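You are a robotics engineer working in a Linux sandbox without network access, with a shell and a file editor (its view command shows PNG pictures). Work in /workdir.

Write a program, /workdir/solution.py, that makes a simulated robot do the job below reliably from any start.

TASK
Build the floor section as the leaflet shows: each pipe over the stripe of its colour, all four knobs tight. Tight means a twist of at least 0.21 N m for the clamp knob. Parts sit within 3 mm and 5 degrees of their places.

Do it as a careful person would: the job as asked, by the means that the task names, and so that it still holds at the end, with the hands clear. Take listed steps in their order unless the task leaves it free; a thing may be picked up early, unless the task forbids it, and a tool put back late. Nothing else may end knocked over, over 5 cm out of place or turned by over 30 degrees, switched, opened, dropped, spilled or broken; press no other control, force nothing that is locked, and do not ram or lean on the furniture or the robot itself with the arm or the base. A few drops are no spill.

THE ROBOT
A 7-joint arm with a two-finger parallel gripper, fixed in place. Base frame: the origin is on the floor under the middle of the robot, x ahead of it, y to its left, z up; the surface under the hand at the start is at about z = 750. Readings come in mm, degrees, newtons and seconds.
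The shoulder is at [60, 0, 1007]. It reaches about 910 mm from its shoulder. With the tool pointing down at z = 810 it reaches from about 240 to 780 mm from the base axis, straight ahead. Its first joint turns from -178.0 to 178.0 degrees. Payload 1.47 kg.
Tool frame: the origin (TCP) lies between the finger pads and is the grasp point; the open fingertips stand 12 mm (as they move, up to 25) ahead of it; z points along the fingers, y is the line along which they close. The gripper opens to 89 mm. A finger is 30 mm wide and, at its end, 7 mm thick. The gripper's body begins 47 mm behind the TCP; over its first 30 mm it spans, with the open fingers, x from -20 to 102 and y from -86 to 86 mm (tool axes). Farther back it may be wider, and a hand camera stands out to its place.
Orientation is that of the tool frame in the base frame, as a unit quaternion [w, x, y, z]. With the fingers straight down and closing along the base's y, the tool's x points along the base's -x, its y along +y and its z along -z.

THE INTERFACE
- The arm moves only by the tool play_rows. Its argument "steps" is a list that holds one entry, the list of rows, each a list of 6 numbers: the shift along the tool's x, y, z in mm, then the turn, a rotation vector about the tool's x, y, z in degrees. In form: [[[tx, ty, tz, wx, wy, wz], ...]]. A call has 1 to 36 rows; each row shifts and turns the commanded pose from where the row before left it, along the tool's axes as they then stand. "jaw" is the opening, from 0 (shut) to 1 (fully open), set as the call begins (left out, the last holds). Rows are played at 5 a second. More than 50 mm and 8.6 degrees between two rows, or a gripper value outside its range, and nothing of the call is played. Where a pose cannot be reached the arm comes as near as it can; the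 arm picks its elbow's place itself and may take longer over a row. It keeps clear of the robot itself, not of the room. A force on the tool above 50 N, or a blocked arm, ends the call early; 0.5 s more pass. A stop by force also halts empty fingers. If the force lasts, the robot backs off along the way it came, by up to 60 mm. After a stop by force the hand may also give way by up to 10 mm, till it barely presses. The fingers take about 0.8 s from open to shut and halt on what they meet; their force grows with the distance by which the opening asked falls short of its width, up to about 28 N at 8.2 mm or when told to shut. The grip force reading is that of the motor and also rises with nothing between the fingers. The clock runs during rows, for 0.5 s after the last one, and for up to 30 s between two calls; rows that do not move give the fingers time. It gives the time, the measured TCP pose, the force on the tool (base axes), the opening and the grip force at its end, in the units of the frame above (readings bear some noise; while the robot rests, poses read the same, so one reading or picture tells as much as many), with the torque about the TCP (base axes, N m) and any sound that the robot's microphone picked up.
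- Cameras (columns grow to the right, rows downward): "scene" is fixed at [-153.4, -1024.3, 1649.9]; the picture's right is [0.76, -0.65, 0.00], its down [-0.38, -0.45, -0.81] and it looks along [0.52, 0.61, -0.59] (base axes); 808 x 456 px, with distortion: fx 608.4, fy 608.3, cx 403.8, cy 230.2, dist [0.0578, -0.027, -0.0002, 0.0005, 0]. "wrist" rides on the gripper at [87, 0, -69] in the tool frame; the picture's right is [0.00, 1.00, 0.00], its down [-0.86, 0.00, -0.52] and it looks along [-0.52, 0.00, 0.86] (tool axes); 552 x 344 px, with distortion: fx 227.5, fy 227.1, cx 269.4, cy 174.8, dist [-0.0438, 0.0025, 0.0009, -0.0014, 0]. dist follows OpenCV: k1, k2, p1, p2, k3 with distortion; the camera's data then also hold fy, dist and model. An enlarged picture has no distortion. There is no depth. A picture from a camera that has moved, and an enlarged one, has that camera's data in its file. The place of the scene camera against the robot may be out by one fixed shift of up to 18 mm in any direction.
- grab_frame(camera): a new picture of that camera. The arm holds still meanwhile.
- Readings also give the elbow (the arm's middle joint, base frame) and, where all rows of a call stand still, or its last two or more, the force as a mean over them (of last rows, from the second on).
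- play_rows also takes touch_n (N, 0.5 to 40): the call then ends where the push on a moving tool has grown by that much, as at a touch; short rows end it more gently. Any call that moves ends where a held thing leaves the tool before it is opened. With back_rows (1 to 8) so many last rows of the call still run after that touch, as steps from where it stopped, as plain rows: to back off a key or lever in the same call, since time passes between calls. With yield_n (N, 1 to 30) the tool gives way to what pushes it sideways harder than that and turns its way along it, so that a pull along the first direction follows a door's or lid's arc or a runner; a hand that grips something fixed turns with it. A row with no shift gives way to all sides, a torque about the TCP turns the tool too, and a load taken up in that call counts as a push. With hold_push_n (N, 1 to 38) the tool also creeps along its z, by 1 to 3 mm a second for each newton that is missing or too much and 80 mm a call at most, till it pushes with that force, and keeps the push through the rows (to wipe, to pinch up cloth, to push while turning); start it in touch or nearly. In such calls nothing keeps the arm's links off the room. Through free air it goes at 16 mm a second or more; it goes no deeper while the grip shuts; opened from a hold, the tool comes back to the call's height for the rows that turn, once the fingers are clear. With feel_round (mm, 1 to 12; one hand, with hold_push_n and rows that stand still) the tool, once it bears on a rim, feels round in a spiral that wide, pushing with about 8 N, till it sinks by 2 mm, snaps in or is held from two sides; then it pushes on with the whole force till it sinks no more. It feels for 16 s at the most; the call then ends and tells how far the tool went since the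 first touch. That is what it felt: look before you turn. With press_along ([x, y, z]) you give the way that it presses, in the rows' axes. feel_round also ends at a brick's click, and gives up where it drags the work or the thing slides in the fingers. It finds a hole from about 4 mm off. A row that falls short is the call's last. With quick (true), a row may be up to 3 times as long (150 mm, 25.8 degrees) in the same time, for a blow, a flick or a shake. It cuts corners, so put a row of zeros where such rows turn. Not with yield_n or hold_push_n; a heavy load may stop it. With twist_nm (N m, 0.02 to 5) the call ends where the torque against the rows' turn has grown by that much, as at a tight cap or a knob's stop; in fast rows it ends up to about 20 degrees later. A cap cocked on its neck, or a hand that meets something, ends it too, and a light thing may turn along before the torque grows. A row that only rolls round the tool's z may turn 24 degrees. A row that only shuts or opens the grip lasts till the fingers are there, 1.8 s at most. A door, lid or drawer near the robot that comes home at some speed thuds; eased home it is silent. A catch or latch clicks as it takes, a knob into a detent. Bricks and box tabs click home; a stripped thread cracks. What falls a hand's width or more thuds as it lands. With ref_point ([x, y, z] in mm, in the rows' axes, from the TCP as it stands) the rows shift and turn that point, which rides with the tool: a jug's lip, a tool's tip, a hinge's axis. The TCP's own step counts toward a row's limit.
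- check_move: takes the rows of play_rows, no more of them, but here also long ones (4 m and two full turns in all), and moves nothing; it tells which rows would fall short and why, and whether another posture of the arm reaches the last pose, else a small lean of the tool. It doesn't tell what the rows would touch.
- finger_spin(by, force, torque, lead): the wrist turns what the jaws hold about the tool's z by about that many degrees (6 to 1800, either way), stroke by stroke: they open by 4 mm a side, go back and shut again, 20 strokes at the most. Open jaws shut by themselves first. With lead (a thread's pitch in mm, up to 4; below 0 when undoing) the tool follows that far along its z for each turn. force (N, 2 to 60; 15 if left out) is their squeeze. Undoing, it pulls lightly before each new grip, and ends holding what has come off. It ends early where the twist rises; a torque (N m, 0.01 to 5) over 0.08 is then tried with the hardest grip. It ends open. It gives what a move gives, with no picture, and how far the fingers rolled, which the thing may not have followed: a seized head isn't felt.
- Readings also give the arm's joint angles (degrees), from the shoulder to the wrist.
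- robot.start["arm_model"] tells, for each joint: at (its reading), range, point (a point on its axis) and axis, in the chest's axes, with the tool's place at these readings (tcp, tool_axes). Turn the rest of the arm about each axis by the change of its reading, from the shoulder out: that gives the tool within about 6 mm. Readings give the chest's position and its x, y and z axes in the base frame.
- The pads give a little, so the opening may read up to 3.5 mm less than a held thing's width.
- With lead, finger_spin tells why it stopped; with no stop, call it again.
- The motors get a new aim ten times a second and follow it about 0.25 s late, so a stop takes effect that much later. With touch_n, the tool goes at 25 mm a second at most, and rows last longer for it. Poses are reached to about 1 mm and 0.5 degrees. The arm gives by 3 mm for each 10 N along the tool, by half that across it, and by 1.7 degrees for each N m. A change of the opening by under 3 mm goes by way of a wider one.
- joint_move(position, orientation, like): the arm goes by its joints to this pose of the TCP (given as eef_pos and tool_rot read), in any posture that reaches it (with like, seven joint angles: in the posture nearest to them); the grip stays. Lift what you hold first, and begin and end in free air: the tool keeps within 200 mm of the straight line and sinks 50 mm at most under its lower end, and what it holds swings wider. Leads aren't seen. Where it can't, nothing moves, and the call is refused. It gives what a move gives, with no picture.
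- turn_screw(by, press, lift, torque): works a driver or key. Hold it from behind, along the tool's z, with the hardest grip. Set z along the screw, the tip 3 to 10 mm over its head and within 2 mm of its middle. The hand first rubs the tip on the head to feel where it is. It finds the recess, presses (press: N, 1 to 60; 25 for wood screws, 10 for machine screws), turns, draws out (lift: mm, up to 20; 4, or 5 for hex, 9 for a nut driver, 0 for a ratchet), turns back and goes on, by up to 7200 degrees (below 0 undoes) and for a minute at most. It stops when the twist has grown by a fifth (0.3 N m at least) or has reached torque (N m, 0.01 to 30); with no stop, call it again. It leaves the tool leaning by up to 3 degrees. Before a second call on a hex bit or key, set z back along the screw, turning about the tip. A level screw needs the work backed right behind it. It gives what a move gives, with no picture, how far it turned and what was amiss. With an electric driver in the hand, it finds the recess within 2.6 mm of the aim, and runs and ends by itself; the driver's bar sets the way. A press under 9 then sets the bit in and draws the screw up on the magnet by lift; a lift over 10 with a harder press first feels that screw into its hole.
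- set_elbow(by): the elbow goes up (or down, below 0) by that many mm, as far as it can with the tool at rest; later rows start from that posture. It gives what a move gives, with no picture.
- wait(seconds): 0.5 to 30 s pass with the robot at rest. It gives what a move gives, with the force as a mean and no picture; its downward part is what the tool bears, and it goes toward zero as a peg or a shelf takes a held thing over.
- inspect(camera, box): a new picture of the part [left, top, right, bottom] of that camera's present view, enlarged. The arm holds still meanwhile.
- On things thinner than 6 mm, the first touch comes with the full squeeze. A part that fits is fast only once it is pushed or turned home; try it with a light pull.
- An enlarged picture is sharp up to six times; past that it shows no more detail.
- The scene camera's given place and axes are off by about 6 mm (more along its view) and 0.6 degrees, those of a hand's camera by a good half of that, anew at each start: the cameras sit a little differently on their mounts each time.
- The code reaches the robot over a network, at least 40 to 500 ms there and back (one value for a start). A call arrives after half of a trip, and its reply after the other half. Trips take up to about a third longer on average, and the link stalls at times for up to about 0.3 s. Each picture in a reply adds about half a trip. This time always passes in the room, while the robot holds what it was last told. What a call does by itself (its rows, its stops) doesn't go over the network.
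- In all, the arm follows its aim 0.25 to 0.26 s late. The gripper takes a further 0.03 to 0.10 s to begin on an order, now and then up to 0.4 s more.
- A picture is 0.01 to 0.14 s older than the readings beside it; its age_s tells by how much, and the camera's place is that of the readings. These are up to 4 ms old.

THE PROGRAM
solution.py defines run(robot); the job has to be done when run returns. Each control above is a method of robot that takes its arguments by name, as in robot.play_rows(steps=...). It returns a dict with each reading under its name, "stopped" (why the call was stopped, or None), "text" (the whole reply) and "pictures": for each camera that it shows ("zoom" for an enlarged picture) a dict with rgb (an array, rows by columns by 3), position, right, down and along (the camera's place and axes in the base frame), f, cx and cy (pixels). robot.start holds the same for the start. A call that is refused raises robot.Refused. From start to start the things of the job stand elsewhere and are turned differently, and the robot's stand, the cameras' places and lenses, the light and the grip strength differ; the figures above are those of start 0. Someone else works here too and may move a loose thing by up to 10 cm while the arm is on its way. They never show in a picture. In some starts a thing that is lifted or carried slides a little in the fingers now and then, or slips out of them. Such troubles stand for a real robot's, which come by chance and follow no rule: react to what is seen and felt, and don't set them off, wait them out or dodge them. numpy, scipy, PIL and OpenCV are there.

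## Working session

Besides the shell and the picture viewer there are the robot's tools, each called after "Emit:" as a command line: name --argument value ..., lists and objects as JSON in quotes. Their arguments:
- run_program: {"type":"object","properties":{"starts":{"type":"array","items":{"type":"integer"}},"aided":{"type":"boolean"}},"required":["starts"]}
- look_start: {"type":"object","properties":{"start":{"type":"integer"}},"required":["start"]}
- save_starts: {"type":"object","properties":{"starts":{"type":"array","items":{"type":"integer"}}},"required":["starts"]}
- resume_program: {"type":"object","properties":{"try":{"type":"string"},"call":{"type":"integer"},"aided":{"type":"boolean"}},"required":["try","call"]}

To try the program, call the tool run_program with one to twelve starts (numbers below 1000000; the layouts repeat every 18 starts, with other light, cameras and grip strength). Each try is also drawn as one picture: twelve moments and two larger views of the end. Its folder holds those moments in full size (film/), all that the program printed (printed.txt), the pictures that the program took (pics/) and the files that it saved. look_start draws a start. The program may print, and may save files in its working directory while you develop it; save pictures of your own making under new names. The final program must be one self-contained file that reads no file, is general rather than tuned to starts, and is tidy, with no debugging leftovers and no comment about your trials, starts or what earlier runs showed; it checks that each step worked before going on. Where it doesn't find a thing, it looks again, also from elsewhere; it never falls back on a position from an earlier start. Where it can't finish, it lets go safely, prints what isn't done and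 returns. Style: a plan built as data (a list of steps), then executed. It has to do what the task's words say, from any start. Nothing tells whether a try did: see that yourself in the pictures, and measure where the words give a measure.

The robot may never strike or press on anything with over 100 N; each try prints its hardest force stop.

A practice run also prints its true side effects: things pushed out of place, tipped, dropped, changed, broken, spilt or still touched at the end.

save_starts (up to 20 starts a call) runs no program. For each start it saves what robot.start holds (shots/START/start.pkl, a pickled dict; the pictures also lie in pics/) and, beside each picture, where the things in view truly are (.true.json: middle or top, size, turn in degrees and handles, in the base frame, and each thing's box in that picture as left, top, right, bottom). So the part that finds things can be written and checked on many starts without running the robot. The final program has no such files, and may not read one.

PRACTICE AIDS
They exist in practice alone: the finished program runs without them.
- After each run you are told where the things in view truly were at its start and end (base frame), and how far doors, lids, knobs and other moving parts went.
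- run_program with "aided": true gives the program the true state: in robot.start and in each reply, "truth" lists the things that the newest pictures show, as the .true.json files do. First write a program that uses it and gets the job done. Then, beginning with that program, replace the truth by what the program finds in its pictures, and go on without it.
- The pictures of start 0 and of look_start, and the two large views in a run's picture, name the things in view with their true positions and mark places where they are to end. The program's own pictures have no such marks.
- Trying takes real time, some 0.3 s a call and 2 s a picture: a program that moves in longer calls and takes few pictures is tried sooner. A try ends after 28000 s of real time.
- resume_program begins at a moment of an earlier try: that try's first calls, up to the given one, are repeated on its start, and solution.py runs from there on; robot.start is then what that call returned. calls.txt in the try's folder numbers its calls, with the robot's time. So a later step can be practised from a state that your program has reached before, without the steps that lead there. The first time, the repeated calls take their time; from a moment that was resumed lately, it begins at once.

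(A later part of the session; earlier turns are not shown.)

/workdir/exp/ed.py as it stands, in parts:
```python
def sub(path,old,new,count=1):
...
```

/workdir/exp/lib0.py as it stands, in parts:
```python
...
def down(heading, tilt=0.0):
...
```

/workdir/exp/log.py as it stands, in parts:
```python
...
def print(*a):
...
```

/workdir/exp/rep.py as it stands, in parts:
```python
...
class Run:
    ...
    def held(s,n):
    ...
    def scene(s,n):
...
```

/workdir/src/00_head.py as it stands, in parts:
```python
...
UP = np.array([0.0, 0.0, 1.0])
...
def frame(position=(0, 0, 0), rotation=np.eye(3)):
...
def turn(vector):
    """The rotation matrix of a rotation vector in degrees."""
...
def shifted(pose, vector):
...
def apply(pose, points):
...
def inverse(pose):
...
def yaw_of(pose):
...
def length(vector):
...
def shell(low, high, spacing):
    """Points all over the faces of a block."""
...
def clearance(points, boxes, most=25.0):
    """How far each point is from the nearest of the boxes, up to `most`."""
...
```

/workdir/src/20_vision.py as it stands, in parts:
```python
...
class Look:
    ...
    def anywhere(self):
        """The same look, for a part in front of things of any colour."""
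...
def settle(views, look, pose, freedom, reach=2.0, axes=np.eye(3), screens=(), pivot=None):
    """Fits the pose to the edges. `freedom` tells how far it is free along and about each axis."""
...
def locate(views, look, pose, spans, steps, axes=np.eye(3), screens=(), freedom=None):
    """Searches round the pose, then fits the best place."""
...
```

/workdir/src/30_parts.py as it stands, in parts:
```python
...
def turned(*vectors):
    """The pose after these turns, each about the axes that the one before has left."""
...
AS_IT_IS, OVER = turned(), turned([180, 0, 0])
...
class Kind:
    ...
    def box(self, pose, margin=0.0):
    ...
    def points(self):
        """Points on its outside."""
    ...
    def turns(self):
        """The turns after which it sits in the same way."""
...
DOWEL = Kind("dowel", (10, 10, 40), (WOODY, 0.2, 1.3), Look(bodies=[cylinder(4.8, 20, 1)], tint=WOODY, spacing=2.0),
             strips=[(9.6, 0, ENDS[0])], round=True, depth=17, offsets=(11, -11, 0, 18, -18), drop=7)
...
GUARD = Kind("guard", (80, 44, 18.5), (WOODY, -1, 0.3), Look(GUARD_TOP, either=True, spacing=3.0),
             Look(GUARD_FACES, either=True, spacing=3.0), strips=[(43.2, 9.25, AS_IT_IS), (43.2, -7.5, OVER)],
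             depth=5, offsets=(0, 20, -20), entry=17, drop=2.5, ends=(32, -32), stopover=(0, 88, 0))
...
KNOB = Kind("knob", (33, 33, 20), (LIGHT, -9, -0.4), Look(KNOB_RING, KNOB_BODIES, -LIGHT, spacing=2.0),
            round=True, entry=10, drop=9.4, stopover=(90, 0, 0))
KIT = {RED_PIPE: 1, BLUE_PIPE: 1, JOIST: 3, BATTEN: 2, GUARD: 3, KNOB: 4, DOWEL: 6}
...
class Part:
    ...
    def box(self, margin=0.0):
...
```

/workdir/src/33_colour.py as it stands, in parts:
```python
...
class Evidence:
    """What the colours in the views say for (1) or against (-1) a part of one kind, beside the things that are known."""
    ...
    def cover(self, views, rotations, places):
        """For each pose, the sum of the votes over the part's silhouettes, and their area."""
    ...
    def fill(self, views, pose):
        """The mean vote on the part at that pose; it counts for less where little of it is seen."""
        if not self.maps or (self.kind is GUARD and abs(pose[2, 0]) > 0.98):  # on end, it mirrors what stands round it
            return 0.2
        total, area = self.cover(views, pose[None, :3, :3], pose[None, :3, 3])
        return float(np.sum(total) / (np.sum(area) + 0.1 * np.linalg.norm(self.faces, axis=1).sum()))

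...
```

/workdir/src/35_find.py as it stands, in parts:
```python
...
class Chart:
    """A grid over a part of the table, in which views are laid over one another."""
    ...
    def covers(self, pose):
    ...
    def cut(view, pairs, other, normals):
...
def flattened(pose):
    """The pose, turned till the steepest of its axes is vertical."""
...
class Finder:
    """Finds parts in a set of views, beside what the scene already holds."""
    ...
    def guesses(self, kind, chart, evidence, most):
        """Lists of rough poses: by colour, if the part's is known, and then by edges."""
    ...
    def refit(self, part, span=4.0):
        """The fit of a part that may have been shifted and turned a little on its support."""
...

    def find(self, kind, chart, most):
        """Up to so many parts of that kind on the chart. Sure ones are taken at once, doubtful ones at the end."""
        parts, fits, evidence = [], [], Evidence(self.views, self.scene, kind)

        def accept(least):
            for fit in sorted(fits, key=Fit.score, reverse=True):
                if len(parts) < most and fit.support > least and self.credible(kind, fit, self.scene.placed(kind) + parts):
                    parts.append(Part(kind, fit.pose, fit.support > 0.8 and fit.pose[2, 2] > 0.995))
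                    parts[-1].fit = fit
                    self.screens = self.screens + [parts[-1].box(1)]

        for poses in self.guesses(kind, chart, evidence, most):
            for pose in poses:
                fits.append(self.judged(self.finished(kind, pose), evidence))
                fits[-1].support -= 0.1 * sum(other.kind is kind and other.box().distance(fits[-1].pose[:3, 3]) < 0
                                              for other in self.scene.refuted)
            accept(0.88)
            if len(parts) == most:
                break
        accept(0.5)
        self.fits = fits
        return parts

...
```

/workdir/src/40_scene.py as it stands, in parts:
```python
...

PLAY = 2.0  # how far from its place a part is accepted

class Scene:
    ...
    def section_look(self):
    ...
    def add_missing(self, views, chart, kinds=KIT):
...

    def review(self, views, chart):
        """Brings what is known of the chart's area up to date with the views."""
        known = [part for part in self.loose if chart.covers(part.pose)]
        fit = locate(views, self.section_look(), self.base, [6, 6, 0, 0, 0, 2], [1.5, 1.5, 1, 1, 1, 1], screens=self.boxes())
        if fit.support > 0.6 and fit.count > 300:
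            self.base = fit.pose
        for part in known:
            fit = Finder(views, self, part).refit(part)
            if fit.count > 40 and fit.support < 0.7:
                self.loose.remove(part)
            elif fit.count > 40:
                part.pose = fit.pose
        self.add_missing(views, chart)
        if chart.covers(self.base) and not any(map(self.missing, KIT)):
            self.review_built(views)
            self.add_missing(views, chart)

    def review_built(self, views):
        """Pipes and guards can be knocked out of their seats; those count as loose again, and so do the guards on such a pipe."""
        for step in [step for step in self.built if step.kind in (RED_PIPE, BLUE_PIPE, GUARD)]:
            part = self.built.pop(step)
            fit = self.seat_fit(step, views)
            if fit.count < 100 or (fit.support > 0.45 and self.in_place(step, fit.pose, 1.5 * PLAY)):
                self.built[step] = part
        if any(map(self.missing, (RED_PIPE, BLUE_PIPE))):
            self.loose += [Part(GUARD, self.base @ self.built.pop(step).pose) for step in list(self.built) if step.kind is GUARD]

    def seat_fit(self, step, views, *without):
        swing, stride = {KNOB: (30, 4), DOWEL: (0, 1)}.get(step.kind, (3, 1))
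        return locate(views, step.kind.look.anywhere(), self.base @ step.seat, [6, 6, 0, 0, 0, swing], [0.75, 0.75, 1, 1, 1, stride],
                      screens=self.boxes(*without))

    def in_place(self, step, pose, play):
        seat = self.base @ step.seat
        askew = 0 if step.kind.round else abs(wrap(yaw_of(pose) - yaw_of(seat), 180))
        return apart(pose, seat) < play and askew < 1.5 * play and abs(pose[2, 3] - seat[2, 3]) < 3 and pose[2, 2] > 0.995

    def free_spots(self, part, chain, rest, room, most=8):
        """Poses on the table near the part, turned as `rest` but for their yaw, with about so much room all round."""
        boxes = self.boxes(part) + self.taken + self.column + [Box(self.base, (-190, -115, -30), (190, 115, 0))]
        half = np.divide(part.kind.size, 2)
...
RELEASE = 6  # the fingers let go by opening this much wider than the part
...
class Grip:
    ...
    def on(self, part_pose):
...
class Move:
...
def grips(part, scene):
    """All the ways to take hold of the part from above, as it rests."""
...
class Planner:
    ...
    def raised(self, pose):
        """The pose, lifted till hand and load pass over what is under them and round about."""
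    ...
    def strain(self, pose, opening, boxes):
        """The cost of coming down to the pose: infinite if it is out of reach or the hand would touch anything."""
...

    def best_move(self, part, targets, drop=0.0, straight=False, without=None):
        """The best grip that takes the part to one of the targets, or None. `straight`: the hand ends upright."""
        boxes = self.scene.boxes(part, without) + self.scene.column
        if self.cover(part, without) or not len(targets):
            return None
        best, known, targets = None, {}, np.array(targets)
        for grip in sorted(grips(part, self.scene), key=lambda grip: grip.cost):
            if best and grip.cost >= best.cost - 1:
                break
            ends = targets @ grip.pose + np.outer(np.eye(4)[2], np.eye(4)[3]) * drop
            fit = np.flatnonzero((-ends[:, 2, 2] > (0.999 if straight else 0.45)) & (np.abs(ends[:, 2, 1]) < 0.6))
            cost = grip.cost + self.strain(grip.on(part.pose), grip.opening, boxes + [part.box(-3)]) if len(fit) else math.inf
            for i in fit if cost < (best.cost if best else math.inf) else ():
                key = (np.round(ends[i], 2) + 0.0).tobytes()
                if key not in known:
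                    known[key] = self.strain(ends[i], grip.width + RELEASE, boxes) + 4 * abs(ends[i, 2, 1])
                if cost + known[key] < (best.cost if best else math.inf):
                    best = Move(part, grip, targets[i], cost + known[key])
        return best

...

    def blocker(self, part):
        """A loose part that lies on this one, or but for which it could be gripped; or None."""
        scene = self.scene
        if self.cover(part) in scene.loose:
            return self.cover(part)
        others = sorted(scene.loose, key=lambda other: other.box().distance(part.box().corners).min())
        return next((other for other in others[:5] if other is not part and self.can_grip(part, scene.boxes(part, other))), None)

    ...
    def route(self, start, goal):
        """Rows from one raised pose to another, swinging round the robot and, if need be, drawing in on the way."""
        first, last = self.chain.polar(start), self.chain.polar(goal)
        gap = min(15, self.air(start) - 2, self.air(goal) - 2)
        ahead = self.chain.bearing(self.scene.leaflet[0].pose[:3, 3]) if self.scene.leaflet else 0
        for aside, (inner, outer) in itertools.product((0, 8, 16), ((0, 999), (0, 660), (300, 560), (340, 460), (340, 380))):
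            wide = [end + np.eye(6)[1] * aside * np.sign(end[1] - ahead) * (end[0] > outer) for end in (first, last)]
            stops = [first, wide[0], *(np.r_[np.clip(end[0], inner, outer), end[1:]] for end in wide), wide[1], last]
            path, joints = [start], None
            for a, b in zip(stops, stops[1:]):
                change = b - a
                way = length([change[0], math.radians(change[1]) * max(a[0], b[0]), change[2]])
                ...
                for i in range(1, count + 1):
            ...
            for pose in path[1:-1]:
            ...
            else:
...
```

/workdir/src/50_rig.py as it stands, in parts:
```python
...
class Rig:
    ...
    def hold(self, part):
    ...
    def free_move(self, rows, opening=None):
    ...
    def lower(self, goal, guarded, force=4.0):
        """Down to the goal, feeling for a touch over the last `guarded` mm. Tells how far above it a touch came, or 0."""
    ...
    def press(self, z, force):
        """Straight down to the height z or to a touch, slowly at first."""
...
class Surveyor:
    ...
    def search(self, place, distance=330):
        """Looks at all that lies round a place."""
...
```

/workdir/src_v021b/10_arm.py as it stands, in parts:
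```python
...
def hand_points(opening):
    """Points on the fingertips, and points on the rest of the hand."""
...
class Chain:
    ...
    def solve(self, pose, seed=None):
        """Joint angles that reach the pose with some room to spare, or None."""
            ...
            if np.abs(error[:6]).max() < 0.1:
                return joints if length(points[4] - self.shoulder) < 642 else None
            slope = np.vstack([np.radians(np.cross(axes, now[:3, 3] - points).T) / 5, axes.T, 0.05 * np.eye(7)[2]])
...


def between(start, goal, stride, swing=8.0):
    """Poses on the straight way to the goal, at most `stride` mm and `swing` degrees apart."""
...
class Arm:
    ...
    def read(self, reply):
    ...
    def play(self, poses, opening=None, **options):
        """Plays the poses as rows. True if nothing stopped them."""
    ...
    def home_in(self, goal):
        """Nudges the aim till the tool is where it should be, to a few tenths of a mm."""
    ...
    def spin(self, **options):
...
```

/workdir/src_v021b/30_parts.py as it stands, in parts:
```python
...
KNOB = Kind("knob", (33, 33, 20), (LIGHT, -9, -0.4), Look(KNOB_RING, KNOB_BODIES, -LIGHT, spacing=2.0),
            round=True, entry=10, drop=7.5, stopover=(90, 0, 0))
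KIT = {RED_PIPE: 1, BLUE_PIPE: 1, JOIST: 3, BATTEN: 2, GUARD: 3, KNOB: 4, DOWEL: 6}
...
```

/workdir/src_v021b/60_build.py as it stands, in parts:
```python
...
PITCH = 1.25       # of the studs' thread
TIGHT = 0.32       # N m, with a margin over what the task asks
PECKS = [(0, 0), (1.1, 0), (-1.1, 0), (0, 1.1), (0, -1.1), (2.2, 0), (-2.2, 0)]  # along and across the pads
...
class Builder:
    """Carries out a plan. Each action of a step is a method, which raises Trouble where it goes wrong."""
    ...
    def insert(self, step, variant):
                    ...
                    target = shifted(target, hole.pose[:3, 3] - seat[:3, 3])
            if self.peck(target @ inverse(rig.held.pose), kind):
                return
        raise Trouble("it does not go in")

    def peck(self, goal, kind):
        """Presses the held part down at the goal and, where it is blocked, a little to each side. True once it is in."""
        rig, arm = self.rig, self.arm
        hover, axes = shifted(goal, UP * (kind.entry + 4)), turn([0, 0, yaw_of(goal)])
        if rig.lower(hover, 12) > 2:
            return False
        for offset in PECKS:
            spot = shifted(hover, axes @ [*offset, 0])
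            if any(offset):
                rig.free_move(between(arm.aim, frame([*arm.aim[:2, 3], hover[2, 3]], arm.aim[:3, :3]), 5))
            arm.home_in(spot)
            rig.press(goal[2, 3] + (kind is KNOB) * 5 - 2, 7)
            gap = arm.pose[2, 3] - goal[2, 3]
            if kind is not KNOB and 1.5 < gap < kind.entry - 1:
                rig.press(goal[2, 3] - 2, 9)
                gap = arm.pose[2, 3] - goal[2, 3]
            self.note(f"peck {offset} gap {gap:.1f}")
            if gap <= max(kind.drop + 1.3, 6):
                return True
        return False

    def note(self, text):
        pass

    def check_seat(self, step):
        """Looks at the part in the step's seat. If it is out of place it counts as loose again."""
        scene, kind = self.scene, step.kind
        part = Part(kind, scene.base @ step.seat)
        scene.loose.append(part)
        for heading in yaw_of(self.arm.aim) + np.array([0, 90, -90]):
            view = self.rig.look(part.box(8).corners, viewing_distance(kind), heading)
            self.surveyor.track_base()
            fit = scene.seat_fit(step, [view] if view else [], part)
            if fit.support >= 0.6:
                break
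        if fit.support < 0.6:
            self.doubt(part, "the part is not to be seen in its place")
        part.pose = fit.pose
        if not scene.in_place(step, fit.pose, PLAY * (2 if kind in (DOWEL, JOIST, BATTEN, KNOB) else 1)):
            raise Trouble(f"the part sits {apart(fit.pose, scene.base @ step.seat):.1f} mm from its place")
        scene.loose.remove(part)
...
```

View /workdir/pics/m.png

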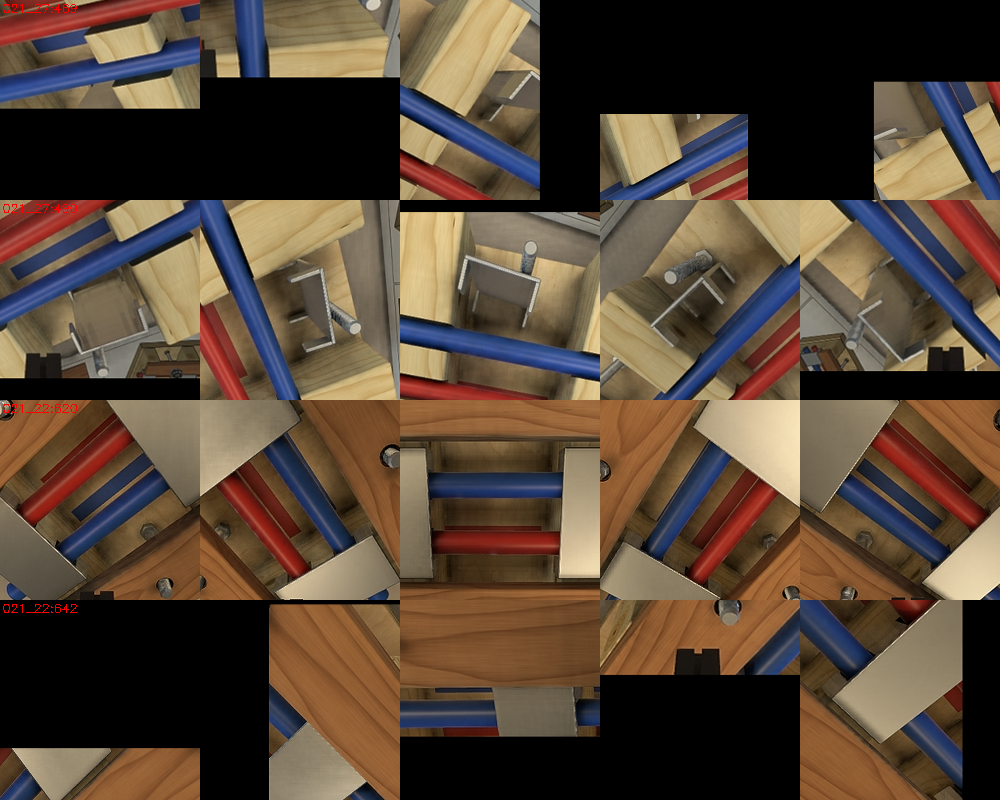

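```bash
cd /workdir && cat > /tmp/e.py <<'EOF'
exec(open('/workdir/exp/ed.py').read())
sub('src/33_colour.py','''        if not self.maps or (self.kind is GUARD and abs(pose[2, 0]) > 0.98):  # on end, it mirrors what stands round it
            return 0.2
''','''        if not self.maps:
            return 0.2
        if self.kind is GUARD and abs(pose[2, 0]) > 0.98:  # on end, it mirrors what stands round it
            return 0.01
''')
# --- finder: hints
sub('src/35_find.py','''    def find(self, kind, chart, most):
        """Up to so many parts of that kind on the chart. Sure ones are taken at once, doubtful ones at the end."""''','''    def find(self, kind, chart, most, hints=()):
        """Up to so many parts of that kind on the chart. Sure ones are taken at once, doubtful ones at the end."""''')
sub('src/35_find.py','for poses in self.guesses(kind, chart, evidence, most):','for poses in itertools.chain([hints], self.guesses(kind, chart, evidence, most)):')
cut('src/40_scene.py','    def review(self, views','    def in_place(self','''    def review(self, views, chart):
        """Brings what is known of the chart's area up to date with the views."""
        if chart.covers(self.base):
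            self.review_base(views)
        for part in sorted(self.loose, key=lambda part: -math.prod(part.kind.size)):
            if chart.covers(part.pose):
                self.review_part(part, views)
        self.add_missing(views, chart)
        if chart.covers(self.base) and not any(map(self.missing, KIT)):
            self.review_built(views)
            self.add_missing(views, chart)

    def review_base(self, views):
        look, boxes = self.section_look(), self.boxes()
        still = settle(views, look, self.base, [2, 2, 0, 0, 0, 1], 1.5, screens=boxes)
        moved = locate(views, look, self.base, [12, 12, 0, 0, 0, 4], [1.5, 1.5, 1, 1, 1, 1], screens=boxes)
        fit = moved if moved.support > still.support + 0.1 else still
        if fit.support > 0.6 and fit.count > 300:
            self.base = fit.pose

    def review_part(self, part, views):
        """A part that no longer fits is sought round its place, and forgotten unless its colour is still there."""
        finder, place = Finder(views, self, part), part.pose[:3, 3]
        fit = finder.refit(part)
        if fit.count <= 40:
            return
        if fit.support > 0.75:
            part.pose = fit.pose
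            return
        self.loose.remove(part)
        reach = max(part.kind.size) / 2 + 20
        found = finder.find(part.kind, Chart(views, place[:2] - reach, place[:2] + reach, self.leaflet), 1, [fit.pose])
        if found:
            found[0].sure |= part.sure and length(found[0].pose[:3, 3] - place) < 4
        elif Evidence(views, self, part.kind).fill(views, part.pose) > 0.35:
            found = [part]
        self.loose += found

    def review_built(self, views):
        """Pipes and guards can be knocked out of their seats; those count as loose again, and so do the guards on such a pipe."""
        for step in [step for step in self.built if step.kind in (*PIPES, GUARD)]:
            part = self.built.pop(step)
            fit = self.seat_fit(step, views)
            if fit.count < 100 or (fit.support > 0.45 and self.in_place(step, fit.pose, PLAY + 0.3)):
                self.built[step] = part
            elif fit.support > 0.7:
                self.loose.append(Part(step.kind, fit.pose))
        if sum(step.kind in PIPES for step in self.built) < len(PIPES):
            self.loose += [Part(GUARD, self.base @ self.built.pop(step).pose) for step in list(self.built) if step.kind is GUARD]

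    def seat_fit(self, step, views, *without):
        swing, stride = {KNOB: (30, 4), DOWEL: (0, 1)}.get(step.kind, (3, 1))
        seat, along = self.base @ step.seat, 18 if step.kind in (*PIPES, GUARD) else 6
        return locate(views, step.kind.look.anywhere(), seat, [along, 4.5, 0, 0, 0, swing], [0.75, 0.75, 1, 1, 1, stride],
                      seat[:3, :3], self.boxes(*without), [6, 6, 0, 0, 0, swing])

''')
sub('src/40_scene.py','PLAY = 2.0','PLAY = 2.3')
sub('src/10_arm.py','if length(points[4] - self.shoulder) < 642 else None','if length(points[4] - self.shoulder) < 642 and joints[5] > 12 else None')
# --- planner
cut('src/40_scene.py','    def best_move(self','    def blocker(self','''    def grip_cost(self, part, grip, boxes):
        pose = grip.on(part.pose)
        if clearance(apply(pose, hand_points(grip.width)[0]), boxes, 1).min() < 0.3:
            return math.inf
        return grip.cost + self.strain(pose, grip.opening, boxes + [part.box(-3)])

    def passable(self, move):
        """Whether there is a way for the hand with the part in it."""
        half, grip, load = np.divide(move.part.kind.size, 2), move.grip, self.load
        self.load = apply(inverse(grip.pose), shell(-half, half, 20))
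        try:
            ends = self.raised(grip.on(move.part.pose)), self.raised(move.target @ grip.pose)
            return all(self.chain.solve(end) is not None for end in ends) and self.route(*ends) is not None
        except Trouble:
            return False
        finally:
            self.load = load

    def best_move(self, part, targets, drop=0.0, straight=False, without=None):
        """The best grip that takes the part to one of the targets, or None. `straight`: the hand ends upright."""
        boxes = self.scene.boxes(part, without) + self.scene.column
        if self.cover(part, without) or not len(targets):
            return None
        best, known, targets = Move(part, None, None, math.inf), {}, np.array(targets)
        for grip in sorted(grips(part, self.scene), key=lambda grip: grip.cost):
            if grip.cost >= best.cost - 1:
                break
            ends = targets @ grip.pose + np.outer(np.eye(4)[2], np.eye(4)[3]) * drop
            fit = np.flatnonzero((-ends[:, 2, 2] > (0.999 if straight else 0.45)) & (np.abs(ends[:, 2, 1]) < 0.6))
            cost = self.grip_cost(part, grip, boxes) if len(fit) else math.inf
            for i in fit if cost < best.cost else ():
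                key = (np.round(ends[i], 2) + 0.0).tobytes()
                if key not in known:
                    known[key] = self.strain(ends[i], grip.width + RELEASE, boxes) + 4 * abs(ends[i, 2, 1])
                move = Move(part, grip, targets[i], cost + known[key])
                if move.cost < best.cost and self.passable(move):
                    best = move
        return best if best.grip else None

    def can_grip(self, part, boxes, most=math.inf):
        """Whether the boxes leave a grip on the part that costs no more than that."""
        return any(self.grip_cost(part, grip, boxes) < most for grip in grips(part, self.scene) if grip.cost < most)

    def moves_to(self, part, rest, sames, without, most):
        """Moves that leave the part turned as `rest`, after one of the turns `sames`, on a spot with plenty of room."""
        for spot in self.scene.free_spots(without or part, self.chain, rest, 100, most):
            targets = [spot @ turned([0, 0, yaw]) @ rest @ same for same in sames for yaw in range(0, 360, 90 if part.kind.round else 180)]
            yield self.best_move(part, targets, without=without)

    def righting(self, part, without=None):
        """A move that stands the part upright on a free spot, or else in a way from which the next move does."""
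        kind = part.kind
        upright = [spot @ same for spot in self.scene.free_spots(without or part, self.chain, AS_IT_IS, 45) for same in kind.turns()]
        move = self.best_move(part, upright, without=without)
        if move or not kind.stopover or part.pose[2, 2] > 0.7:
            return move
        moves = filter(None, self.moves_to(part, turned(kind.stopover), kind.turns(), without, 6))
        return next((move for move in moves if self.best_move(Part(kind, move.target), upright, without=without or part)), None)

    def way_round(self, part):
        """A move that rights the part, or else takes it as it lies to where that can be done."""
        if self.cover(part) or not self.can_grip(part, self.scene.boxes(part)):
            return None
        move = self.righting(part)
        if move or part.upright():
            return move
        for aside in filter(None, self.moves_to(part, frame(rotation=flattened(part.pose)[:3, :3]), [AS_IT_IS], None, 6)):
            if self.righting(Part(part.kind, aside.target), part):
                return aside
            move = move or aside
        return move

''')
cut('src/40_scene.py','        for aside, (inner, outer) in itertools.product','            path, joints = [start], None','''        rings = (0, 999), (0, 660), (300, 560), (340, 460), (340, 380)
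        for lean, aside, (inner, outer) in itertools.product((1, 0), (0, 8, 16), rings):
            wide = [end + np.eye(6)[1] * aside * np.sign(end[1] - ahead) * (end[0] > outer) for end in (first, last)]
            drawn_in = [np.r_[np.clip(end[0], inner, outer), end[1:4], lean * end[4:]] for end in wide]
            stops = [first, wide[0], *drawn_in, wide[1], last]
''')
# --- builder
cut('src/60_build.py','    def peck(self','    def note(self','''    def peck(self, goal, kind):
        """Presses the held part down at the goal and, where it is blocked, a little to each side. True once it is in."""
        rig, arm = self.rig, self.arm
        hover, axes = shifted(goal, UP * (kind.entry + 4)), turn([0, 0, yaw_of(goal)])
        if rig.lower(hover, 12) > 2:
            return False
        for offset in PECKS:
            spot = shifted(hover, axes @ [*offset, 0])
            if any(offset):
                rig.free_move(between(arm.aim, frame([*arm.aim[:2, 3], hover[2, 3]], arm.aim[:3, :3]), 5))
            arm.home_in(spot)
            rig.press(goal[2, 3] + (kind is KNOB) * 5 - 2, 7)
            gap = arm.pose[2, 3] - goal[2, 3]
            if kind is not KNOB and 1.5 < gap < kind.entry - 1:
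                rig.press(goal[2, 3] - 2, 9)
                gap = arm.pose[2, 3] - goal[2, 3]
            self.note(f"peck {offset} gap {gap:.1f}")
            if gap <= max(kind.drop + 1.3, 6) or (kind is KNOB and self.is_caught()):
                return True
        return False

    def is_caught(self):
        """Whether a light pull finds the held knob on its thread; if so, the hand goes back down."""
        arm, pressed, resting = self.arm, self.arm.aim, self.arm.pose
        arm.play([frame([*pressed[:2, 3], resting[2, 3] + 2], pressed[:3, :3])] * 3)
        caught = arm.force[2] < -3.5
        self.note(f"pull {arm.force[2]:.1f}")
        if caught:
            arm.move(pressed, 2)
        return caught

    def centre(self, target):
        """Eases off, and slides the held pipe or guard along its seat by what the hand has strayed."""
        arm, along = self.arm, target[:3, 0]
        for rise in (max(arm.pose[2, 3] - arm.aim[2, 3], 0) + 0.5, 0, 0):
            miss = (target - arm.pose @ self.rig.held.pose)[:3, 3] @ along
            self.note(f"centre {miss:.1f}")
            if abs(miss) < 0.6:
                return
            arm.play([shifted(arm.aim, UP * rise), shifted(arm.aim, UP * rise + along * np.clip(miss, -3, 3))])

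''')
sub('src/60_build.py','''            if self.peck(target @ inverse(rig.held.pose), kind):
                return
''','''            if self.peck(target @ inverse(rig.held.pose), kind):
                return self.centre(target) if kind in (*PIPES, GUARD) else None
''')
EOF
python3 /tmp/e.py; cat exp/a1.py exp/a2.py exp/a3.py; grep -h -A12 "peck (0, 0) gap 9" runs/021_start2*/log.txt | head -60
```

```text
exec(open('/workdir/exp/pl.py').read())
for s,n in ((20,93),(21,276),(22,214),(25,225),(27,307),(29,292),(33,268),(24,283)):
    R,sc,pl=planner(f'021_start{s}',n)
    print('==',s,'base',wt(sc.base)[[0,1,5]],[l[:200] for l in re.findall(r'^#\d+ t\d+ review.*NEW (dowel.*)',R.log[:R.log.index(f'#{n} t')+3000],re.M)[-1:]])
    step=next(x for x in PLAN if x not in sc.built)
    for p in sc.of_kind(DOWEL):
        seats=[sc.base@step.seat@t for t in DOWEL.turns()]
        m=pl.best_move(p,seats,DOWEL.drop)
        print('  ',step.name,desc(p),'r%.0f'%pl.chain.radius(p.pose[:3,3]),'move',m and round(m.cost,1),'grip',pl.can_grip(p,sc.boxes(p)),'cover',pl.cover(p) and desc(pl.cover(p)), 'round',None if m else bool(pl.way_round(p)), 'blocker',None if m else pl.blocker(p) and desc(pl.blocker(p)))
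exec(open('/workdir/exp/pl.py').read())
R,sc,pl=planner('021_start24',1275)
R,sc,pl=planner('021_start24',1271)
p=[q for q in sc.of_kind(GUARD) if not q.upright()][0]; print(desc(p))
rest=turned(GUARD.stopover); t=time.time()
spots=sc.free_spots(p,pl.chain,rest,100,12); print([wt(s)[[0,1,5]] for s in spots],time.time()-t)
upright = [spot @ turn_by for spot in sc.free_spots(p, pl.chain, AS_IT_IS, 45) for turn_by in GUARD.turns()]
for spot in spots:
    targets=[spot@turned([0,0,yaw])@rest@tb for tb in GUARD.turns() for yaw in (0,180)]
    m=pl.best_move(p,targets); print(wt(spot)[[0,1,5]],m and (m.cost,pl.chain.polar(m.grip.on(p.pose)),pl.chain.polar(m.target@m.grip.pose)), m and pl.best_move(Part(GUARD,m.target),upright,without=p) is not None)
R,sc,pl=planner('021_start31',1608)
p=[q for q in sc.of_kind(KNOB) if not q.upright()][0]; print(desc(p))
m=pl.way_round(p); a,b=m.grip.on(p.pose),m.target@m.grip.pose; print(pl.chain.polar(a),pl.chain.polar(b),pl.chain.solve(a),pl.chain.solve(b))
a,b=pl.raised(a),pl.raised(b); A,B=pl.chain.polar(a),pl.chain.polar(b); j=None
for s in np.linspace(0,1,9):
    P=pl.raised(pl.chain.from_polar(A+(B-A)*s)); j=pl.chain.solve(P,j); print(pl.chain.polar(P),j,pl.air(P))
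print(pl.chain.limits.T)
exec(open('/workdir/exp/pl.py').read())
R,sc,pl=planner('021_start24',1271)
sc.loose=[]; sc.fixtures=[]
def feas(kind,rest,label):
    low=apply(rest,kind.points())[:,2].min(); ok={}
    for yaw in range(0,360,90):
        p=Part(kind,level([400,-300,sc.floor-low],yaw-37)@rest)
        for g in grips(p,sc):
            P=g.on(p.pose); 
            if g.opening-g.width>8 and g.width<70: continue
            if pl.strain(P,g.opening,[p.box(-3)])<math.inf:
                t=round(math.degrees(math.atan2(P[2,0],-P[2,2]))); ok.setdefault((g.width,t),set()).add(yaw)
    print(label,' '.join(f'w{w:.0f}t{t}:{"".join(str(y//90) for y in sorted(v))}' for (w,t),v in sorted(ok.items())))
feas(GUARD,AS_IT_IS,'guard up'); feas(GUARD,OVER,'guard over'); feas(GUARD,SIDES[0],'guard side'); feas(GUARD,ENDS[0],'guard end')
feas(KNOB,OVER,'knob over'); feas(KNOB,turned([90,0,0]),'knob rim'); feas(JOIST,SIDES[0],'joist side'); feas(JOIST,OVER,'joist over'); feas(JOIST,ENDS[0],'joist end'); feas(DOWEL,ENDS[0],'dowel'); feas(BATTEN,SIDES[0],'batten side')
#605 t1044 peck (0, 0) gap 9.1
   #606 t1044 play_rows 1 {} [371.3, 124.3, 901.0] F[-0.3, -0.2, -0.1] op32.8 g28.0 
   #607 t1045 play_rows 1 {} [372.4, 125.8, 899.7] F[0.2, 0.4, -0.2] op32.8 g27.9 
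   #608 t1046 play_rows 1 {} [371.3, 124.7, 901.2] F[-0.9, -0.3, -1.1] op32.8 g28.4 
   #609 t1047 play_rows 1 {} [372.4, 125.5, 901.1] F[0.8, -0.7, 0.2] op32.8 g27.9 
#609 t1047 home_in [0.5, -0.05, -0.2, -0.34, -0.05, 0.16] aim [-0.6 -0.6 -0.8 -0.2  0.1 -0.1]
   #610 t1049 play_rows 7 {'touch_n': 7} [370.6, 124.9, 896.2] F[-3.3, 0.0, -0.7] op32.8 g28.1 ['stopped in row 6: TOUCH']
#610 t1049 peck (1.1, 0) gap 9.3
   #611 t1050 play_rows 1 {} [373.3, 125.9, 902.1] F[0.0, 1.0, -0.3] op32.8 g27.8 
   #612 t1051 play_rows 1 {} [368.9, 125.0, 900.3] F[-0.3, -0.5, -0.1] op32.8 g27.7 
   #613 t1052 play_rows 1 {} [369.6, 124.0, 901.0] F[0.2, -0.4, 0.5] op32.8 g27.4 
   #614 t1052 play_rows 1 {} [369.6, 124.1, 900.9] F[0.3, -0.7, 0.3] op32.8 g27.6 
#614 t1052 home_in [-0.42, 0.22, -0.0, 0.25, -0.06, -0.29] aim [-0.9  0.   0.7  0.1 -0.1 -0.3]
--
#640 t1082 peck (0, 0) gap 9.2
   #641 t1083 play_rows 1 {} [372.8, 123.6, 901.7] F[0.4, -0.8, 1.6] op32.8 g28.2 
   #642 t1084 play_rows 1 {} [370.9, 124.3, 901.5] F[0.1, -0.6, -0.7] op32.8 g27.9 
   #643 t1085 play_rows 1 {} [371.1, 124.5, 901.3] F[0.1, -0.2, 0.4] op32.8 g27.7 
   #644 t1086 play_rows 1 {} [372.0, 123.2, 901.3] F[-0.5, 0.2, 0.1] op32.8 g27.8 
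#644 t1086 home_in [-0.03, 1.03, 0.01, 0.02, 0.02, 0.17] aim [-1.  -0.1  0.6  0.2  0.1  0.1]
   #645 t1087 play_rows 6 {'touch_n': 7} [371.2, 123.5, 897.9] F[-0.2, -0.1, -0.2] op32.8 g27.4 ['stopped in row 5: TOUCH']
#645 t1087 peck (1.1, 0) gap 10.6
   #646 t1088 play_rows 1 {} [370.4, 124.5, 901.4] F[0.0, -0.2, -0.4] op32.8 g28.0 
   #647 t1089 play_rows 1 {} [369.4, 122.5, 901.6] F[-0.2, 0.5, 0.1] op32.8 g29.0 
   #648 t1090 play_rows 1 {} [369.9, 123.2, 900.4] F[0.9, -0.5, 0.2] op32.8 g27.8 
#648 t1090 home_in [0.22, 0.24, 0.91, 0.02, 0.02, 0.17] aim [ 0.5  0.   0.4  0.4 -0.1 -0.1]
   #649 t1092 play_rows 7 {'touch_n': 7} [370.5, 123.5, 896.7] F[-0.4, 0.4, 0.2] op32.8 g27.7 ['stopped in row 6: TOUCH']
--
#678 t1122 peck (0, 0) gap 9.5
   #679 t1123 play_rows 1 {} [368.4, 121.9, 901.8] F[-0.3, 0.0, 0.6] op32.8 g27.8 
   #680 t1124 play_rows 1 {} [370.0, 121.9, 900.3] F[0.1, -0.7, -0.6] op32.8 g27.8 
   #681 t1125 play_rows 1 {} [368.0, 122.4, 900.1] F[-0.1, 0.6, -0.7] op32.8 g27.8 
   #682 t1126 play_rows 1 {} [369.7, 122.3, 901.5] F[-0.5, -0.1, -0.6] op32.8 g28.3 
#682 t1126 home_in [0.32, 0.05, -0.6, 0.2, -0.36, -0.21] aim [ 0.3 -0.2 -0.5  0.2 -0.2 -0.1]
   #683 t1128 play_rows 7 {'touch_n': 7} [369.6, 122.2, 898.3] F[-1.0, -0.9, 0.5] op32.8 g28.4 ['stopped in row 5: TOUCH']
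#683 t1128 peck (1.1, 0) gap 11.4
   #684 t1128 play_rows 1 {} [370.0, 121.9, 901.4] F[-0.5, -0.5, -0.3] op32.8 g28.2 
   #685 t1129 play_rows 1 {} [367.6, 121.3, 901.3] F[-0.5, -0.4, -0.4] op32.8 g27.8 
   #686 t1130 play_rows 1 {} [367.5, 121.4, 900.0] F[0.0, 0.9, 0.3] op32.8 g28.1 
   #687 t1131 play_rows 1 {} [367.0, 122.2, 901.0] F[-1.1, -0.7, 0.2] op32.8 g27.7 
#687 t1131 home_in [-0.01, -0.9, -0.1, -0.34, -0.01, -0.21] aim [-0.5 -1.  -0.  -0.1  0.  -0. ]
--
#787 t1304 peck (0, 0) gap 9.1
   #788 t1305 play_rows 1 {} [368.8, 72.6, 896.5] F[1.3, -0.2, -10.8] op31.7 g27.8 
   #789 t1306 play_rows 2 {} [373.1, 72.4, 906.4] F[0.1, -0.3, 0.7] op31.7 g27.5 
   #790 t1307 play_rows 2 {} [371.1, 72.0, 902.2] F[-0.6, -0.1, -0.1] op31.7 g27.6 
   #791 t1308 play_rows 1 {} [371.8, 72.7, 901.3] F[-0.1, -0.8, 0.4] op31.7 g28.1 
#791 t1308 home_in [-0.08, -0.1, 0.12, -0.01, -0.01, -0.05] aim [ 0.2 -1.2  0.8  0.   0.  -0.1]
   #792 t1310 play_rows 6 {'touch_n': 7} [372.6, 72.7, 899.3] F[0.1, -0.2, 0.3] op31.7 g28.0 ['stopped in row 5: TOUCH']
#792 t1310 peck (1.1, 0) gap 11.9
   #793 t1311 play_rows 1 {} [371.7, 72.4, 901.2] F[-0.1, 0.3, 0.0] op31.7 g28.3 
   #794 t1312 play_rows 1 {} [370.6, 72.5, 901.0] F[-0.3, -1.2, 0.7] op31.7 g28.2 
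   #795 t1312 play_rows 1 {} [368.8, 72.6, 902.6] F[-0.5, 0.5, -1.3] op31.7 g27.6 
   #796 t1313 play_rows 1 {} [370.2, 72.2, 900.9] F[-0.3, -0.1, -0.8] op31.7 g27.9 
#796 t1313 home_in [0.46, 0.09, 0.52, 0.0, -0.12, -0.05] aim [ 0.4 -0.7  0.5  0.   0.2  0.1]
--
#825 t1345 peck (0, 0) gap 9.8
   #826 t1346 play_rows 1 {} [369.3, 72.0, 899.9] F[0.7, 0.1, -0.7] op31.7 g28.2 
   #827 t1348 play_rows 1 {} [370.0, 72.9, 901.8] F[-1.2, -0.7, -0.5] op31.7 g27.5 
   #828 t1349 play_rows 1 {} [371.2, 73.4, 901.1] F[0.4, 1.1, 0.4] op31.7 g28.1 
```

```bash
cd /workdir && cat > /tmp/t.py <<'EOF'
import glob,re
rows=[]
for f in sorted(glob.glob('/workdir/runs/0[12][0-9]_*/log.txt')):
    L=open(f).read().split('\n'); kind=None
    for i,l in enumerate(L):
        m=re.match(r'#\d+ t\d+ take (\w+)',l)
        if m: kind=m[1]
        m=re.match(r'#(\d+) t\d+ peck \((.*)\) gap (.*)',l)
        if m and kind=='knob':
            p=re.search(r'\[([\d.]+), ([-\d.]+), ([\d.]+)\] F\[(.*?)\]',L[i-1]); n=re.search(r'(\w+) \d* \{.*\[([\d.]+), ([-\d.]+), ([\d.]+)\] F\[(.*?)\]',L[i+1])
            if p and n: rows.append((float(m[3]),f.split('/')[-2].replace('start',''),m[1],float(p[4].split(',')[2]),'spin' if 'spin' in n[1] else 'open' if 'jaw' in L[i+1] else f'up{float(n[4])-float(p[3]):.0f}:{n[5].split(",")[2].strip()}'))
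rows.sort(); print(' | '.join(f'{r[0]} {r[1][1:]} f{r[3]:.0f} {r[4]}' for r in rows))
EOF
python3 /tmp/t.py
```

```text
3.7 19_22 f3 open | 7.0 17_2 f1 spin | 7.1 17_2 f0 spin | 7.3 17_2 f-1 spin | 7.4 17_9 f1 spin | 7.5 17_9 f-1 spin | 7.6 17_2 f0 spin | 8.1 17_9 f0 spin | 8.1 17_9 f-0 spin | 8.2 21_35 f0 open | 8.4 21_18 f1 open | 8.4 21_35 f0 open | 8.5 19_34 f0 open | 8.5 21_18 f0 open | 8.5 21_35 f1 open | 8.6 19_22 f-0 open | 8.6 19_23 f2 open | 8.6 21_20 f0 open | 8.6 21_20 f-4 open | 8.6 21_35 f1 open | 8.7 21_18 f0 open | 8.7 21_20 f-0 open | 8.7 21_31 f0 open | 8.7 21_31 f0 open | 8.8 19_23 f0 up4:0.0 | 8.8 19_23 f-0 up5:0.1 | 8.8 19_26 f1 up26:0.3 | 8.8 21_18 f0 up6:0.1 | 8.8 21_18 f1 up26:-0.7 | 8.8 21_20 f0 open | 8.8 21_31 f0 up5:-1.6 | 8.8 21_31 f1 up5:-0.8 | 8.8 21_31 f1 up5:0.3 | 8.8 21_35 f1 up4:-0.8 | 8.9 21_18 f0 up5:-0.6 | 8.9 21_31 f0 up5:-0.2 | 8.9 21_31 f0 up4:-0.3 | 8.9 21_31 f0 up5:-0.9 | 9.0 21_18 f-4 up6:1.0 | 9.0 21_18 f1 up5:-1.4 | 9.0 21_18 f1 up4:0.2 | 9.0 21_18 f-2 up7:0.6 | 9.0 21_31 f0 up5:-0.3 | 9.0 21_31 f1 up4:-1.1 | 9.0 21_31 f-0 up5:0.2 | 9.0 21_31 f-0 up5:-0.7 | 9.0 21_31 f0 up4:-0.4 | 9.0 21_31 f1 up4:-0.8 | 9.0 21_31 f1 up5:-0.3 | 9.1 19_23 f1 up0:-9.5 | 9.1 21_18 f1 up4:0.9 | 9.1 21_18 f1 up5:-0.1 | 9.1 21_20 f1 up5:-0.1 | 9.1 21_20 f2 up0:-10.8 | 9.1 21_20 f-3 up7:0.2 | 9.1 21_31 f-2 up6:0.2 | 9.1 21_31 f0 up7:1.5 | 9.1 21_31 f0 up4:-0.4 | 9.2 17_2 f0 up5:-0.5 | 9.2 17_2 f2 up5:-1.1 | 9.2 19_26 f-3 up27:-0.1 | 9.2 21_18 f1 up5:-0.5 | 9.2 21_18 f1 up7:1.2 | 9.2 21_20 f-0 up5:1.6 | 9.2 21_20 f1 up6:0.2 | 9.2 21_20 f-0 up25:0.2 | 9.2 21_31 f1 up5:0.8 | 9.3 19_26 f-4 up7:-0.5 | 9.3 21_18 f1 up5:0.6 | 9.3 21_18 f-0 up4:0.4 | 9.3 21_18 f0 up5:-0.7 | 9.3 21_18 f-0 up5:-0.9 | 9.3 21_18 f0 up5:0.6 | 9.3 21_18 f1 up5:-0.8 | 9.3 21_18 f0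 up4:-0.8 | 9.3 21_18 f-0 up4:1.2 | 9.3 21_18 f-0 up6:2.0 | 9.3 21_20 f-1 up6:-0.3 | 9.3 21_20 f0 up26:-0.8 | 9.3 21_31 f0 up3:0.0 | 9.3 21_31 f1 up5:0.7 | 9.3 21_31 f-3 up7:0.7 | 9.3 21_31 f-0 up5:0.2 | 9.3 21_31 f0 up4:-0.6 | 9.4 21_18 f-0 up3:-0.3 | 9.4 21_18 f-3 up6:-0.7 | 9.4 21_18 f1 up4:0.9 | 9.4 21_20 f0 up5:0.0 | 9.4 21_20 f0 up6:0.0 | 9.4 21_31 f0 up4:-0.8 | 9.4 21_31 f-2 up6:-0.3 | 9.4 21_31 f1 up0:-8.1 | 9.4 21_31 f1 up5:-0.4 | 9.4 21_31 f1 up4:0.3 | 9.4 21_31 f0 up5:0.6 | 9.5 21_18 f1 up5:-1.4 | 9.5 21_18 f0 up5:-0.6 | 9.5 21_18 f1 up4:0.1 | 9.5 21_20 f-0 up5:0.6 | 9.5 21_20 f0 up6:1.5 | 9.5 21_31 f0 up4:-0.1 | 9.5 21_31 f0 up3:-0.5 | 9.6 21_18 f-2 up26:0.3 | 9.6 21_18 f0 up5:0.0 | 9.6 21_18 f-3 up26:-0.3 | 9.6 21_18 f1 up25:-0.7 | 9.6 21_31 f0 up5:0.6 | 9.6 21_31 f0 up4:0.4 | 9.7 21_18 f-0 up25:1.2 | 9.7 21_18 f-0 up5:0.5 | 9.7 21_18 f0 up5:0.8 | 9.7 21_18 f-1 up25:-1.5 | 9.7 21_18 f0 up26:-0.6 | 9.7 21_20 f-1 up4:0.1 | 9.7 21_31 f-1 up4:0.3 | 9.7 21_31 f-2 up5:-1.1 | 9.7 21_31 f0 up4:0.7 | 9.8 21_18 f1 up4:0.8 | 9.8 21_18 f0 up5:1.3 | 9.8 21_18 f1 up3:-1.1 | 9.8 21_20 f0 up3:-0.7 | 9.8 21_20 f-0 up26:-0.2 | 9.8 21_31 f1 up4:-0.3 | 9.8 21_31 f-0 up0:-8.6 | 9.8 21_31 f1 up6:1.7 | 9.8 21_31 f0 up4:0.1 | 9.9 17_2 f0 up4:-0.9 | 9.9 17_2 f0 up4:-0.3 | 9.9 21_18 f1 up4:0.6 | 9.9 21_20 f-1 up5:-0.7 | 9.9 21_31 f1 up3:-0.2 | 9.9 21_31 f0 up5:0.4 | 9.9 21_31 f1 up4:-1.0 | 10.0 17_2 f-0 up4:0.1 | 10.0 17_2 f1 up4:-0.3 | 10.0 21_20 f-0 up0:-10.2 | 10.0 21_20 f-4 up1:-11.1 | 10.0 21_31 f0 up3:-0.9 | 10.0 21_31 f0 up3:-0.2 | 10.0 21_31 f1 up4:0.3 | 10.0 21_31 f0 up3:0.3 | 10.0 21_31 f1 up4:1.5 | 10.0 21_31 f-1 up11:1.3 | 10.1 17_2 f1 up4:-0.1 | 10.1 21_18 f-0 up4:-0.3 | 10.1 21_20 f1 up4:-0.7 | 10.1 21_31 f-2 up4:-0.4 | 10.1 21_31 f0 up4:-0.5 | 10.2 17_2 f0 up4:0.5 | 10.2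 17_9 f0 up4:0.1 | 10.2 21_20 f0 up-0:-10.7 | 10.2 21_20 f-0 up4:0.1 | 10.2 21_31 f-0 up4:0.2 | 10.2 21_31 f-0 up3:0.9 | 10.3 17_9 f0 up3:-0.2 | 10.3 21_18 f1 up24:-0.1 | 10.3 21_18 f1 up3:0.6 | 10.3 21_20 f-4 up0:-9.9 | 10.3 21_31 f6 up17:-13.1 | 10.3 21_31 f0 up3:0.6 | 10.3 21_31 f-0 up4:-0.5 | 10.3 21_31 f0 up4:0.0 | 10.4 17_9 f1 up3:0.1 | 10.4 17_9 f1 up3:0.2 | 10.4 21_18 f-0 up4:-0.4 | 10.4 21_31 f2 up4:0.4 | 10.4 21_31 f0 up3:0.4 | 10.5 21_20 f0 up25:-0.6 | 10.6 21_20 f-0 up4:-0.4 | 10.7 21_18 f0 up3:0.3 | 10.7 21_18 f0 up3:-0.4 | 10.7 21_20 f0 up3:-0.4 | 10.7 21_31 f0 up3:-0.2 | 10.7 21_31 f1 up3:-0.3 | 10.7 21_31 f1 up3:0.4 | 10.8 21_18 f-0 up3:-0.3 | 10.8 21_20 f-0 up2:-0.3 | 10.8 21_20 f0 up3:-0.6 | 10.8 21_31 f1 up3:-0.1 | 10.8 21_31 f0 up3:0.7 | 10.8 21_31 f0 up2:-1.0 | 10.9 21_31 f1 up3:0.3 | 10.9 21_31 f-0 up4:0.5 | 11.0 21_18 f1 up3:-0.6 | 11.0 21_20 f-1 up3:0.0 | 11.1 19_26 f0 up4:-0.2 | 11.1 21_18 f1 up2:0.2 | 11.1 21_31 f0 up4:0.0 | 11.1 21_31 f1 up2:0.2 | 11.1 21_31 f0 up2:-0.3 | 11.2 21_31 f-1 up3:-1.3 | 11.3 21_18 f2 up0:-2.6 | 11.3 21_31 f1 up2:-0.2 | 11.4 21_18 f1 up3:0.9 | 11.4 21_18 f1 up2:0.1 | 11.4 21_18 f1 up3:0.3 | 11.4 21_20 f0 up3:-0.3 | 11.4 21_31 f0 up3:0.5 | 11.5 19_26 f-1 up2:0.7 | 11.5 21_18 f1 up2:1.0 | 11.5 21_18 f-1 up2:0.1 | 11.5 21_18 f-0 up3:0.3 | 11.5 21_18 f1 up2:0.2 | 11.5 21_31 f1 up2:0.1 | 11.5 21_31 f-0 up3:-0.4 | 11.6 19_26 f-0 up2:0.0 | 11.6 19_26 f1 up2:0.3 | 11.6 19_26 f1 up2:0.6 | 11.6 21_18 f-0 up2:0.3 | 11.6 21_18 f1 up2:0.4 | 11.6 21_18 f0 up2:-0.8 | 11.6 21_31 f-0 up2:-0.6 | 11.6 21_31 f0 up2:0.1 | 11.6 21_31 f-0 up2:-0.6 | 11.7 19_26 f1 up2:0.1 | 11.7 19_26 f-0 up2:-0.3 | 11.7 19_26 f-0 up2:0.2 | 11.7 19_26 f0 up2:-0.6 | 11.7 19_26 f0 up2:0.0 | 11.7 21_18 f1 up2:-1.4 | 11.7 21_20 f0 up3:-0.1 | 11.7 21_20 f1 up2:-0.3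 | 11.8 19_26 f1 up2:-0.3 | 11.8 21_18 f0 up2:-0.3 | 11.8 21_18 f0 up2:0.3 | 11.8 21_20 f0 up2:-1.1 | 11.9 19_26 f0 up2:-0.2 | 11.9 19_26 f0 up2:-0.3 | 11.9 19_26 f0 up3:0.4 | 11.9 19_26 f1 up2:-0.1 | 11.9 21_18 f-0 up2:1.0 | 11.9 21_18 f0 up22:-0.8 | 11.9 21_18 f0 up2:0.6 | 11.9 21_18 f1 up2:-0.2 | 11.9 21_20 f0 up2:0.0 | 11.9 21_31 f-0 up2:-0.3 | 12.0 19_26 f0 up2:0.2 | 12.0 19_26 f0 up3:-0.9 | 12.0 21_18 f-0 up2:-0.1 | 12.0 21_18 f-0 up2:-0.8 | 12.0 21_18 f0 up2:0.6 | 12.0 21_18 f1 up1:0.3 | 12.0 21_31 f0 up2:-0.5 | 12.1 21_18 f0 up1:0.0 | 12.1 21_18 f1 up3:-1.0 | 12.1 21_18 f0 up1:-0.5 | 12.1 21_31 f0 up23:0.5 | 12.2 21_18 f0 up2:0.5 | 12.3 21_18 f-1 up1:-0.7 | 12.4 21_31 f1 up1:-1.1 | 12.5 21_18 f0 up2:-0.3 | 12.6 21_31 f0 up0:-0.6 | 12.6 21_31 f1 up0:0.8 | 12.7 21_18 f1 up1:-1.0 | 12.7 21_20 f-1 up0:-0.4 | 12.7 21_31 f1 up24:-0.4 | 12.7 21_31 f1 up1:0.2 | 12.8 21_31 f0 up0:-1.6 | 12.9 21_31 f0 up23:-0.4 | 13.0 21_31 f1 up22:0.0 | 13.1 21_31 f2 up22:0.6 | 13.5 21_31 f0 up21:-0.5 | 13.6 21_31 f0 up22:-0.6 | 13.7 21_31 f2 up-0:2.5 | 14.5 21_31 f2 up22:0.7
```

```bash
cd /workdir && cat > /tmp/e.py <<'EOF'
exec(open('/workdir/exp/ed.py').read())
sub('src/60_build.py','''            if gap <= max(kind.drop + 1.3, 6) or (kind is KNOB and self.is_caught()):
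''','''            if gap < 13 and self.catch_thread() if kind is KNOB else gap <= max(kind.drop + 1.3, 6):
''')
cut('src/60_build.py','    def is_caught(self','    def centre(self','''    def catch_thread(self):
        """Gives the held knob a first turn under a light push. True if it then withstands a light pull."""
        arm = self.arm
        resting = frame([*arm.aim[:2, 3], arm.pose[2, 3]], arm.aim[:3, :3])
        rolled = [shifted(resting @ turned([0, 0, angle]), -2 * UP) for angle in (0, 0, 20, 40, 60, 60)]
        arm.play(rolled + [shifted(rolled[-1], 3.5 * UP)] * 4)
        caught = arm.force[2] < -3
        self.note(f"pull {arm.force[2]:.1f} rose {arm.pose[2, 3] - resting[2, 3]:.1f}")
        arm.play([shifted(rolled[-1], UP * (1 if caught else 7))])
        return caught

''')
sub('src/30_parts.py','entry=10, drop=9.4,','entry=10, drop=7.5,')
EOF
python3 /tmp/e.py; cat > exp/knobs.py <<'EOF'

_plan=leaflet_plan
def leaflet_plan(): return [s for s in _plan() if s.action=='fit' and s.kind is KNOB]
def _sd2(s):
    s.rig.hold(None); s.arm.spin(by=360,lead=PITCH,torque=TIGHT); s.rig.rise(); return True
Builder.screw_down=_sd2
Builder.make_room=lambda s,step:False
EOF
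sh exp/build.sh exp/log.py exp/knobs.py
```

```text
(no output)
```

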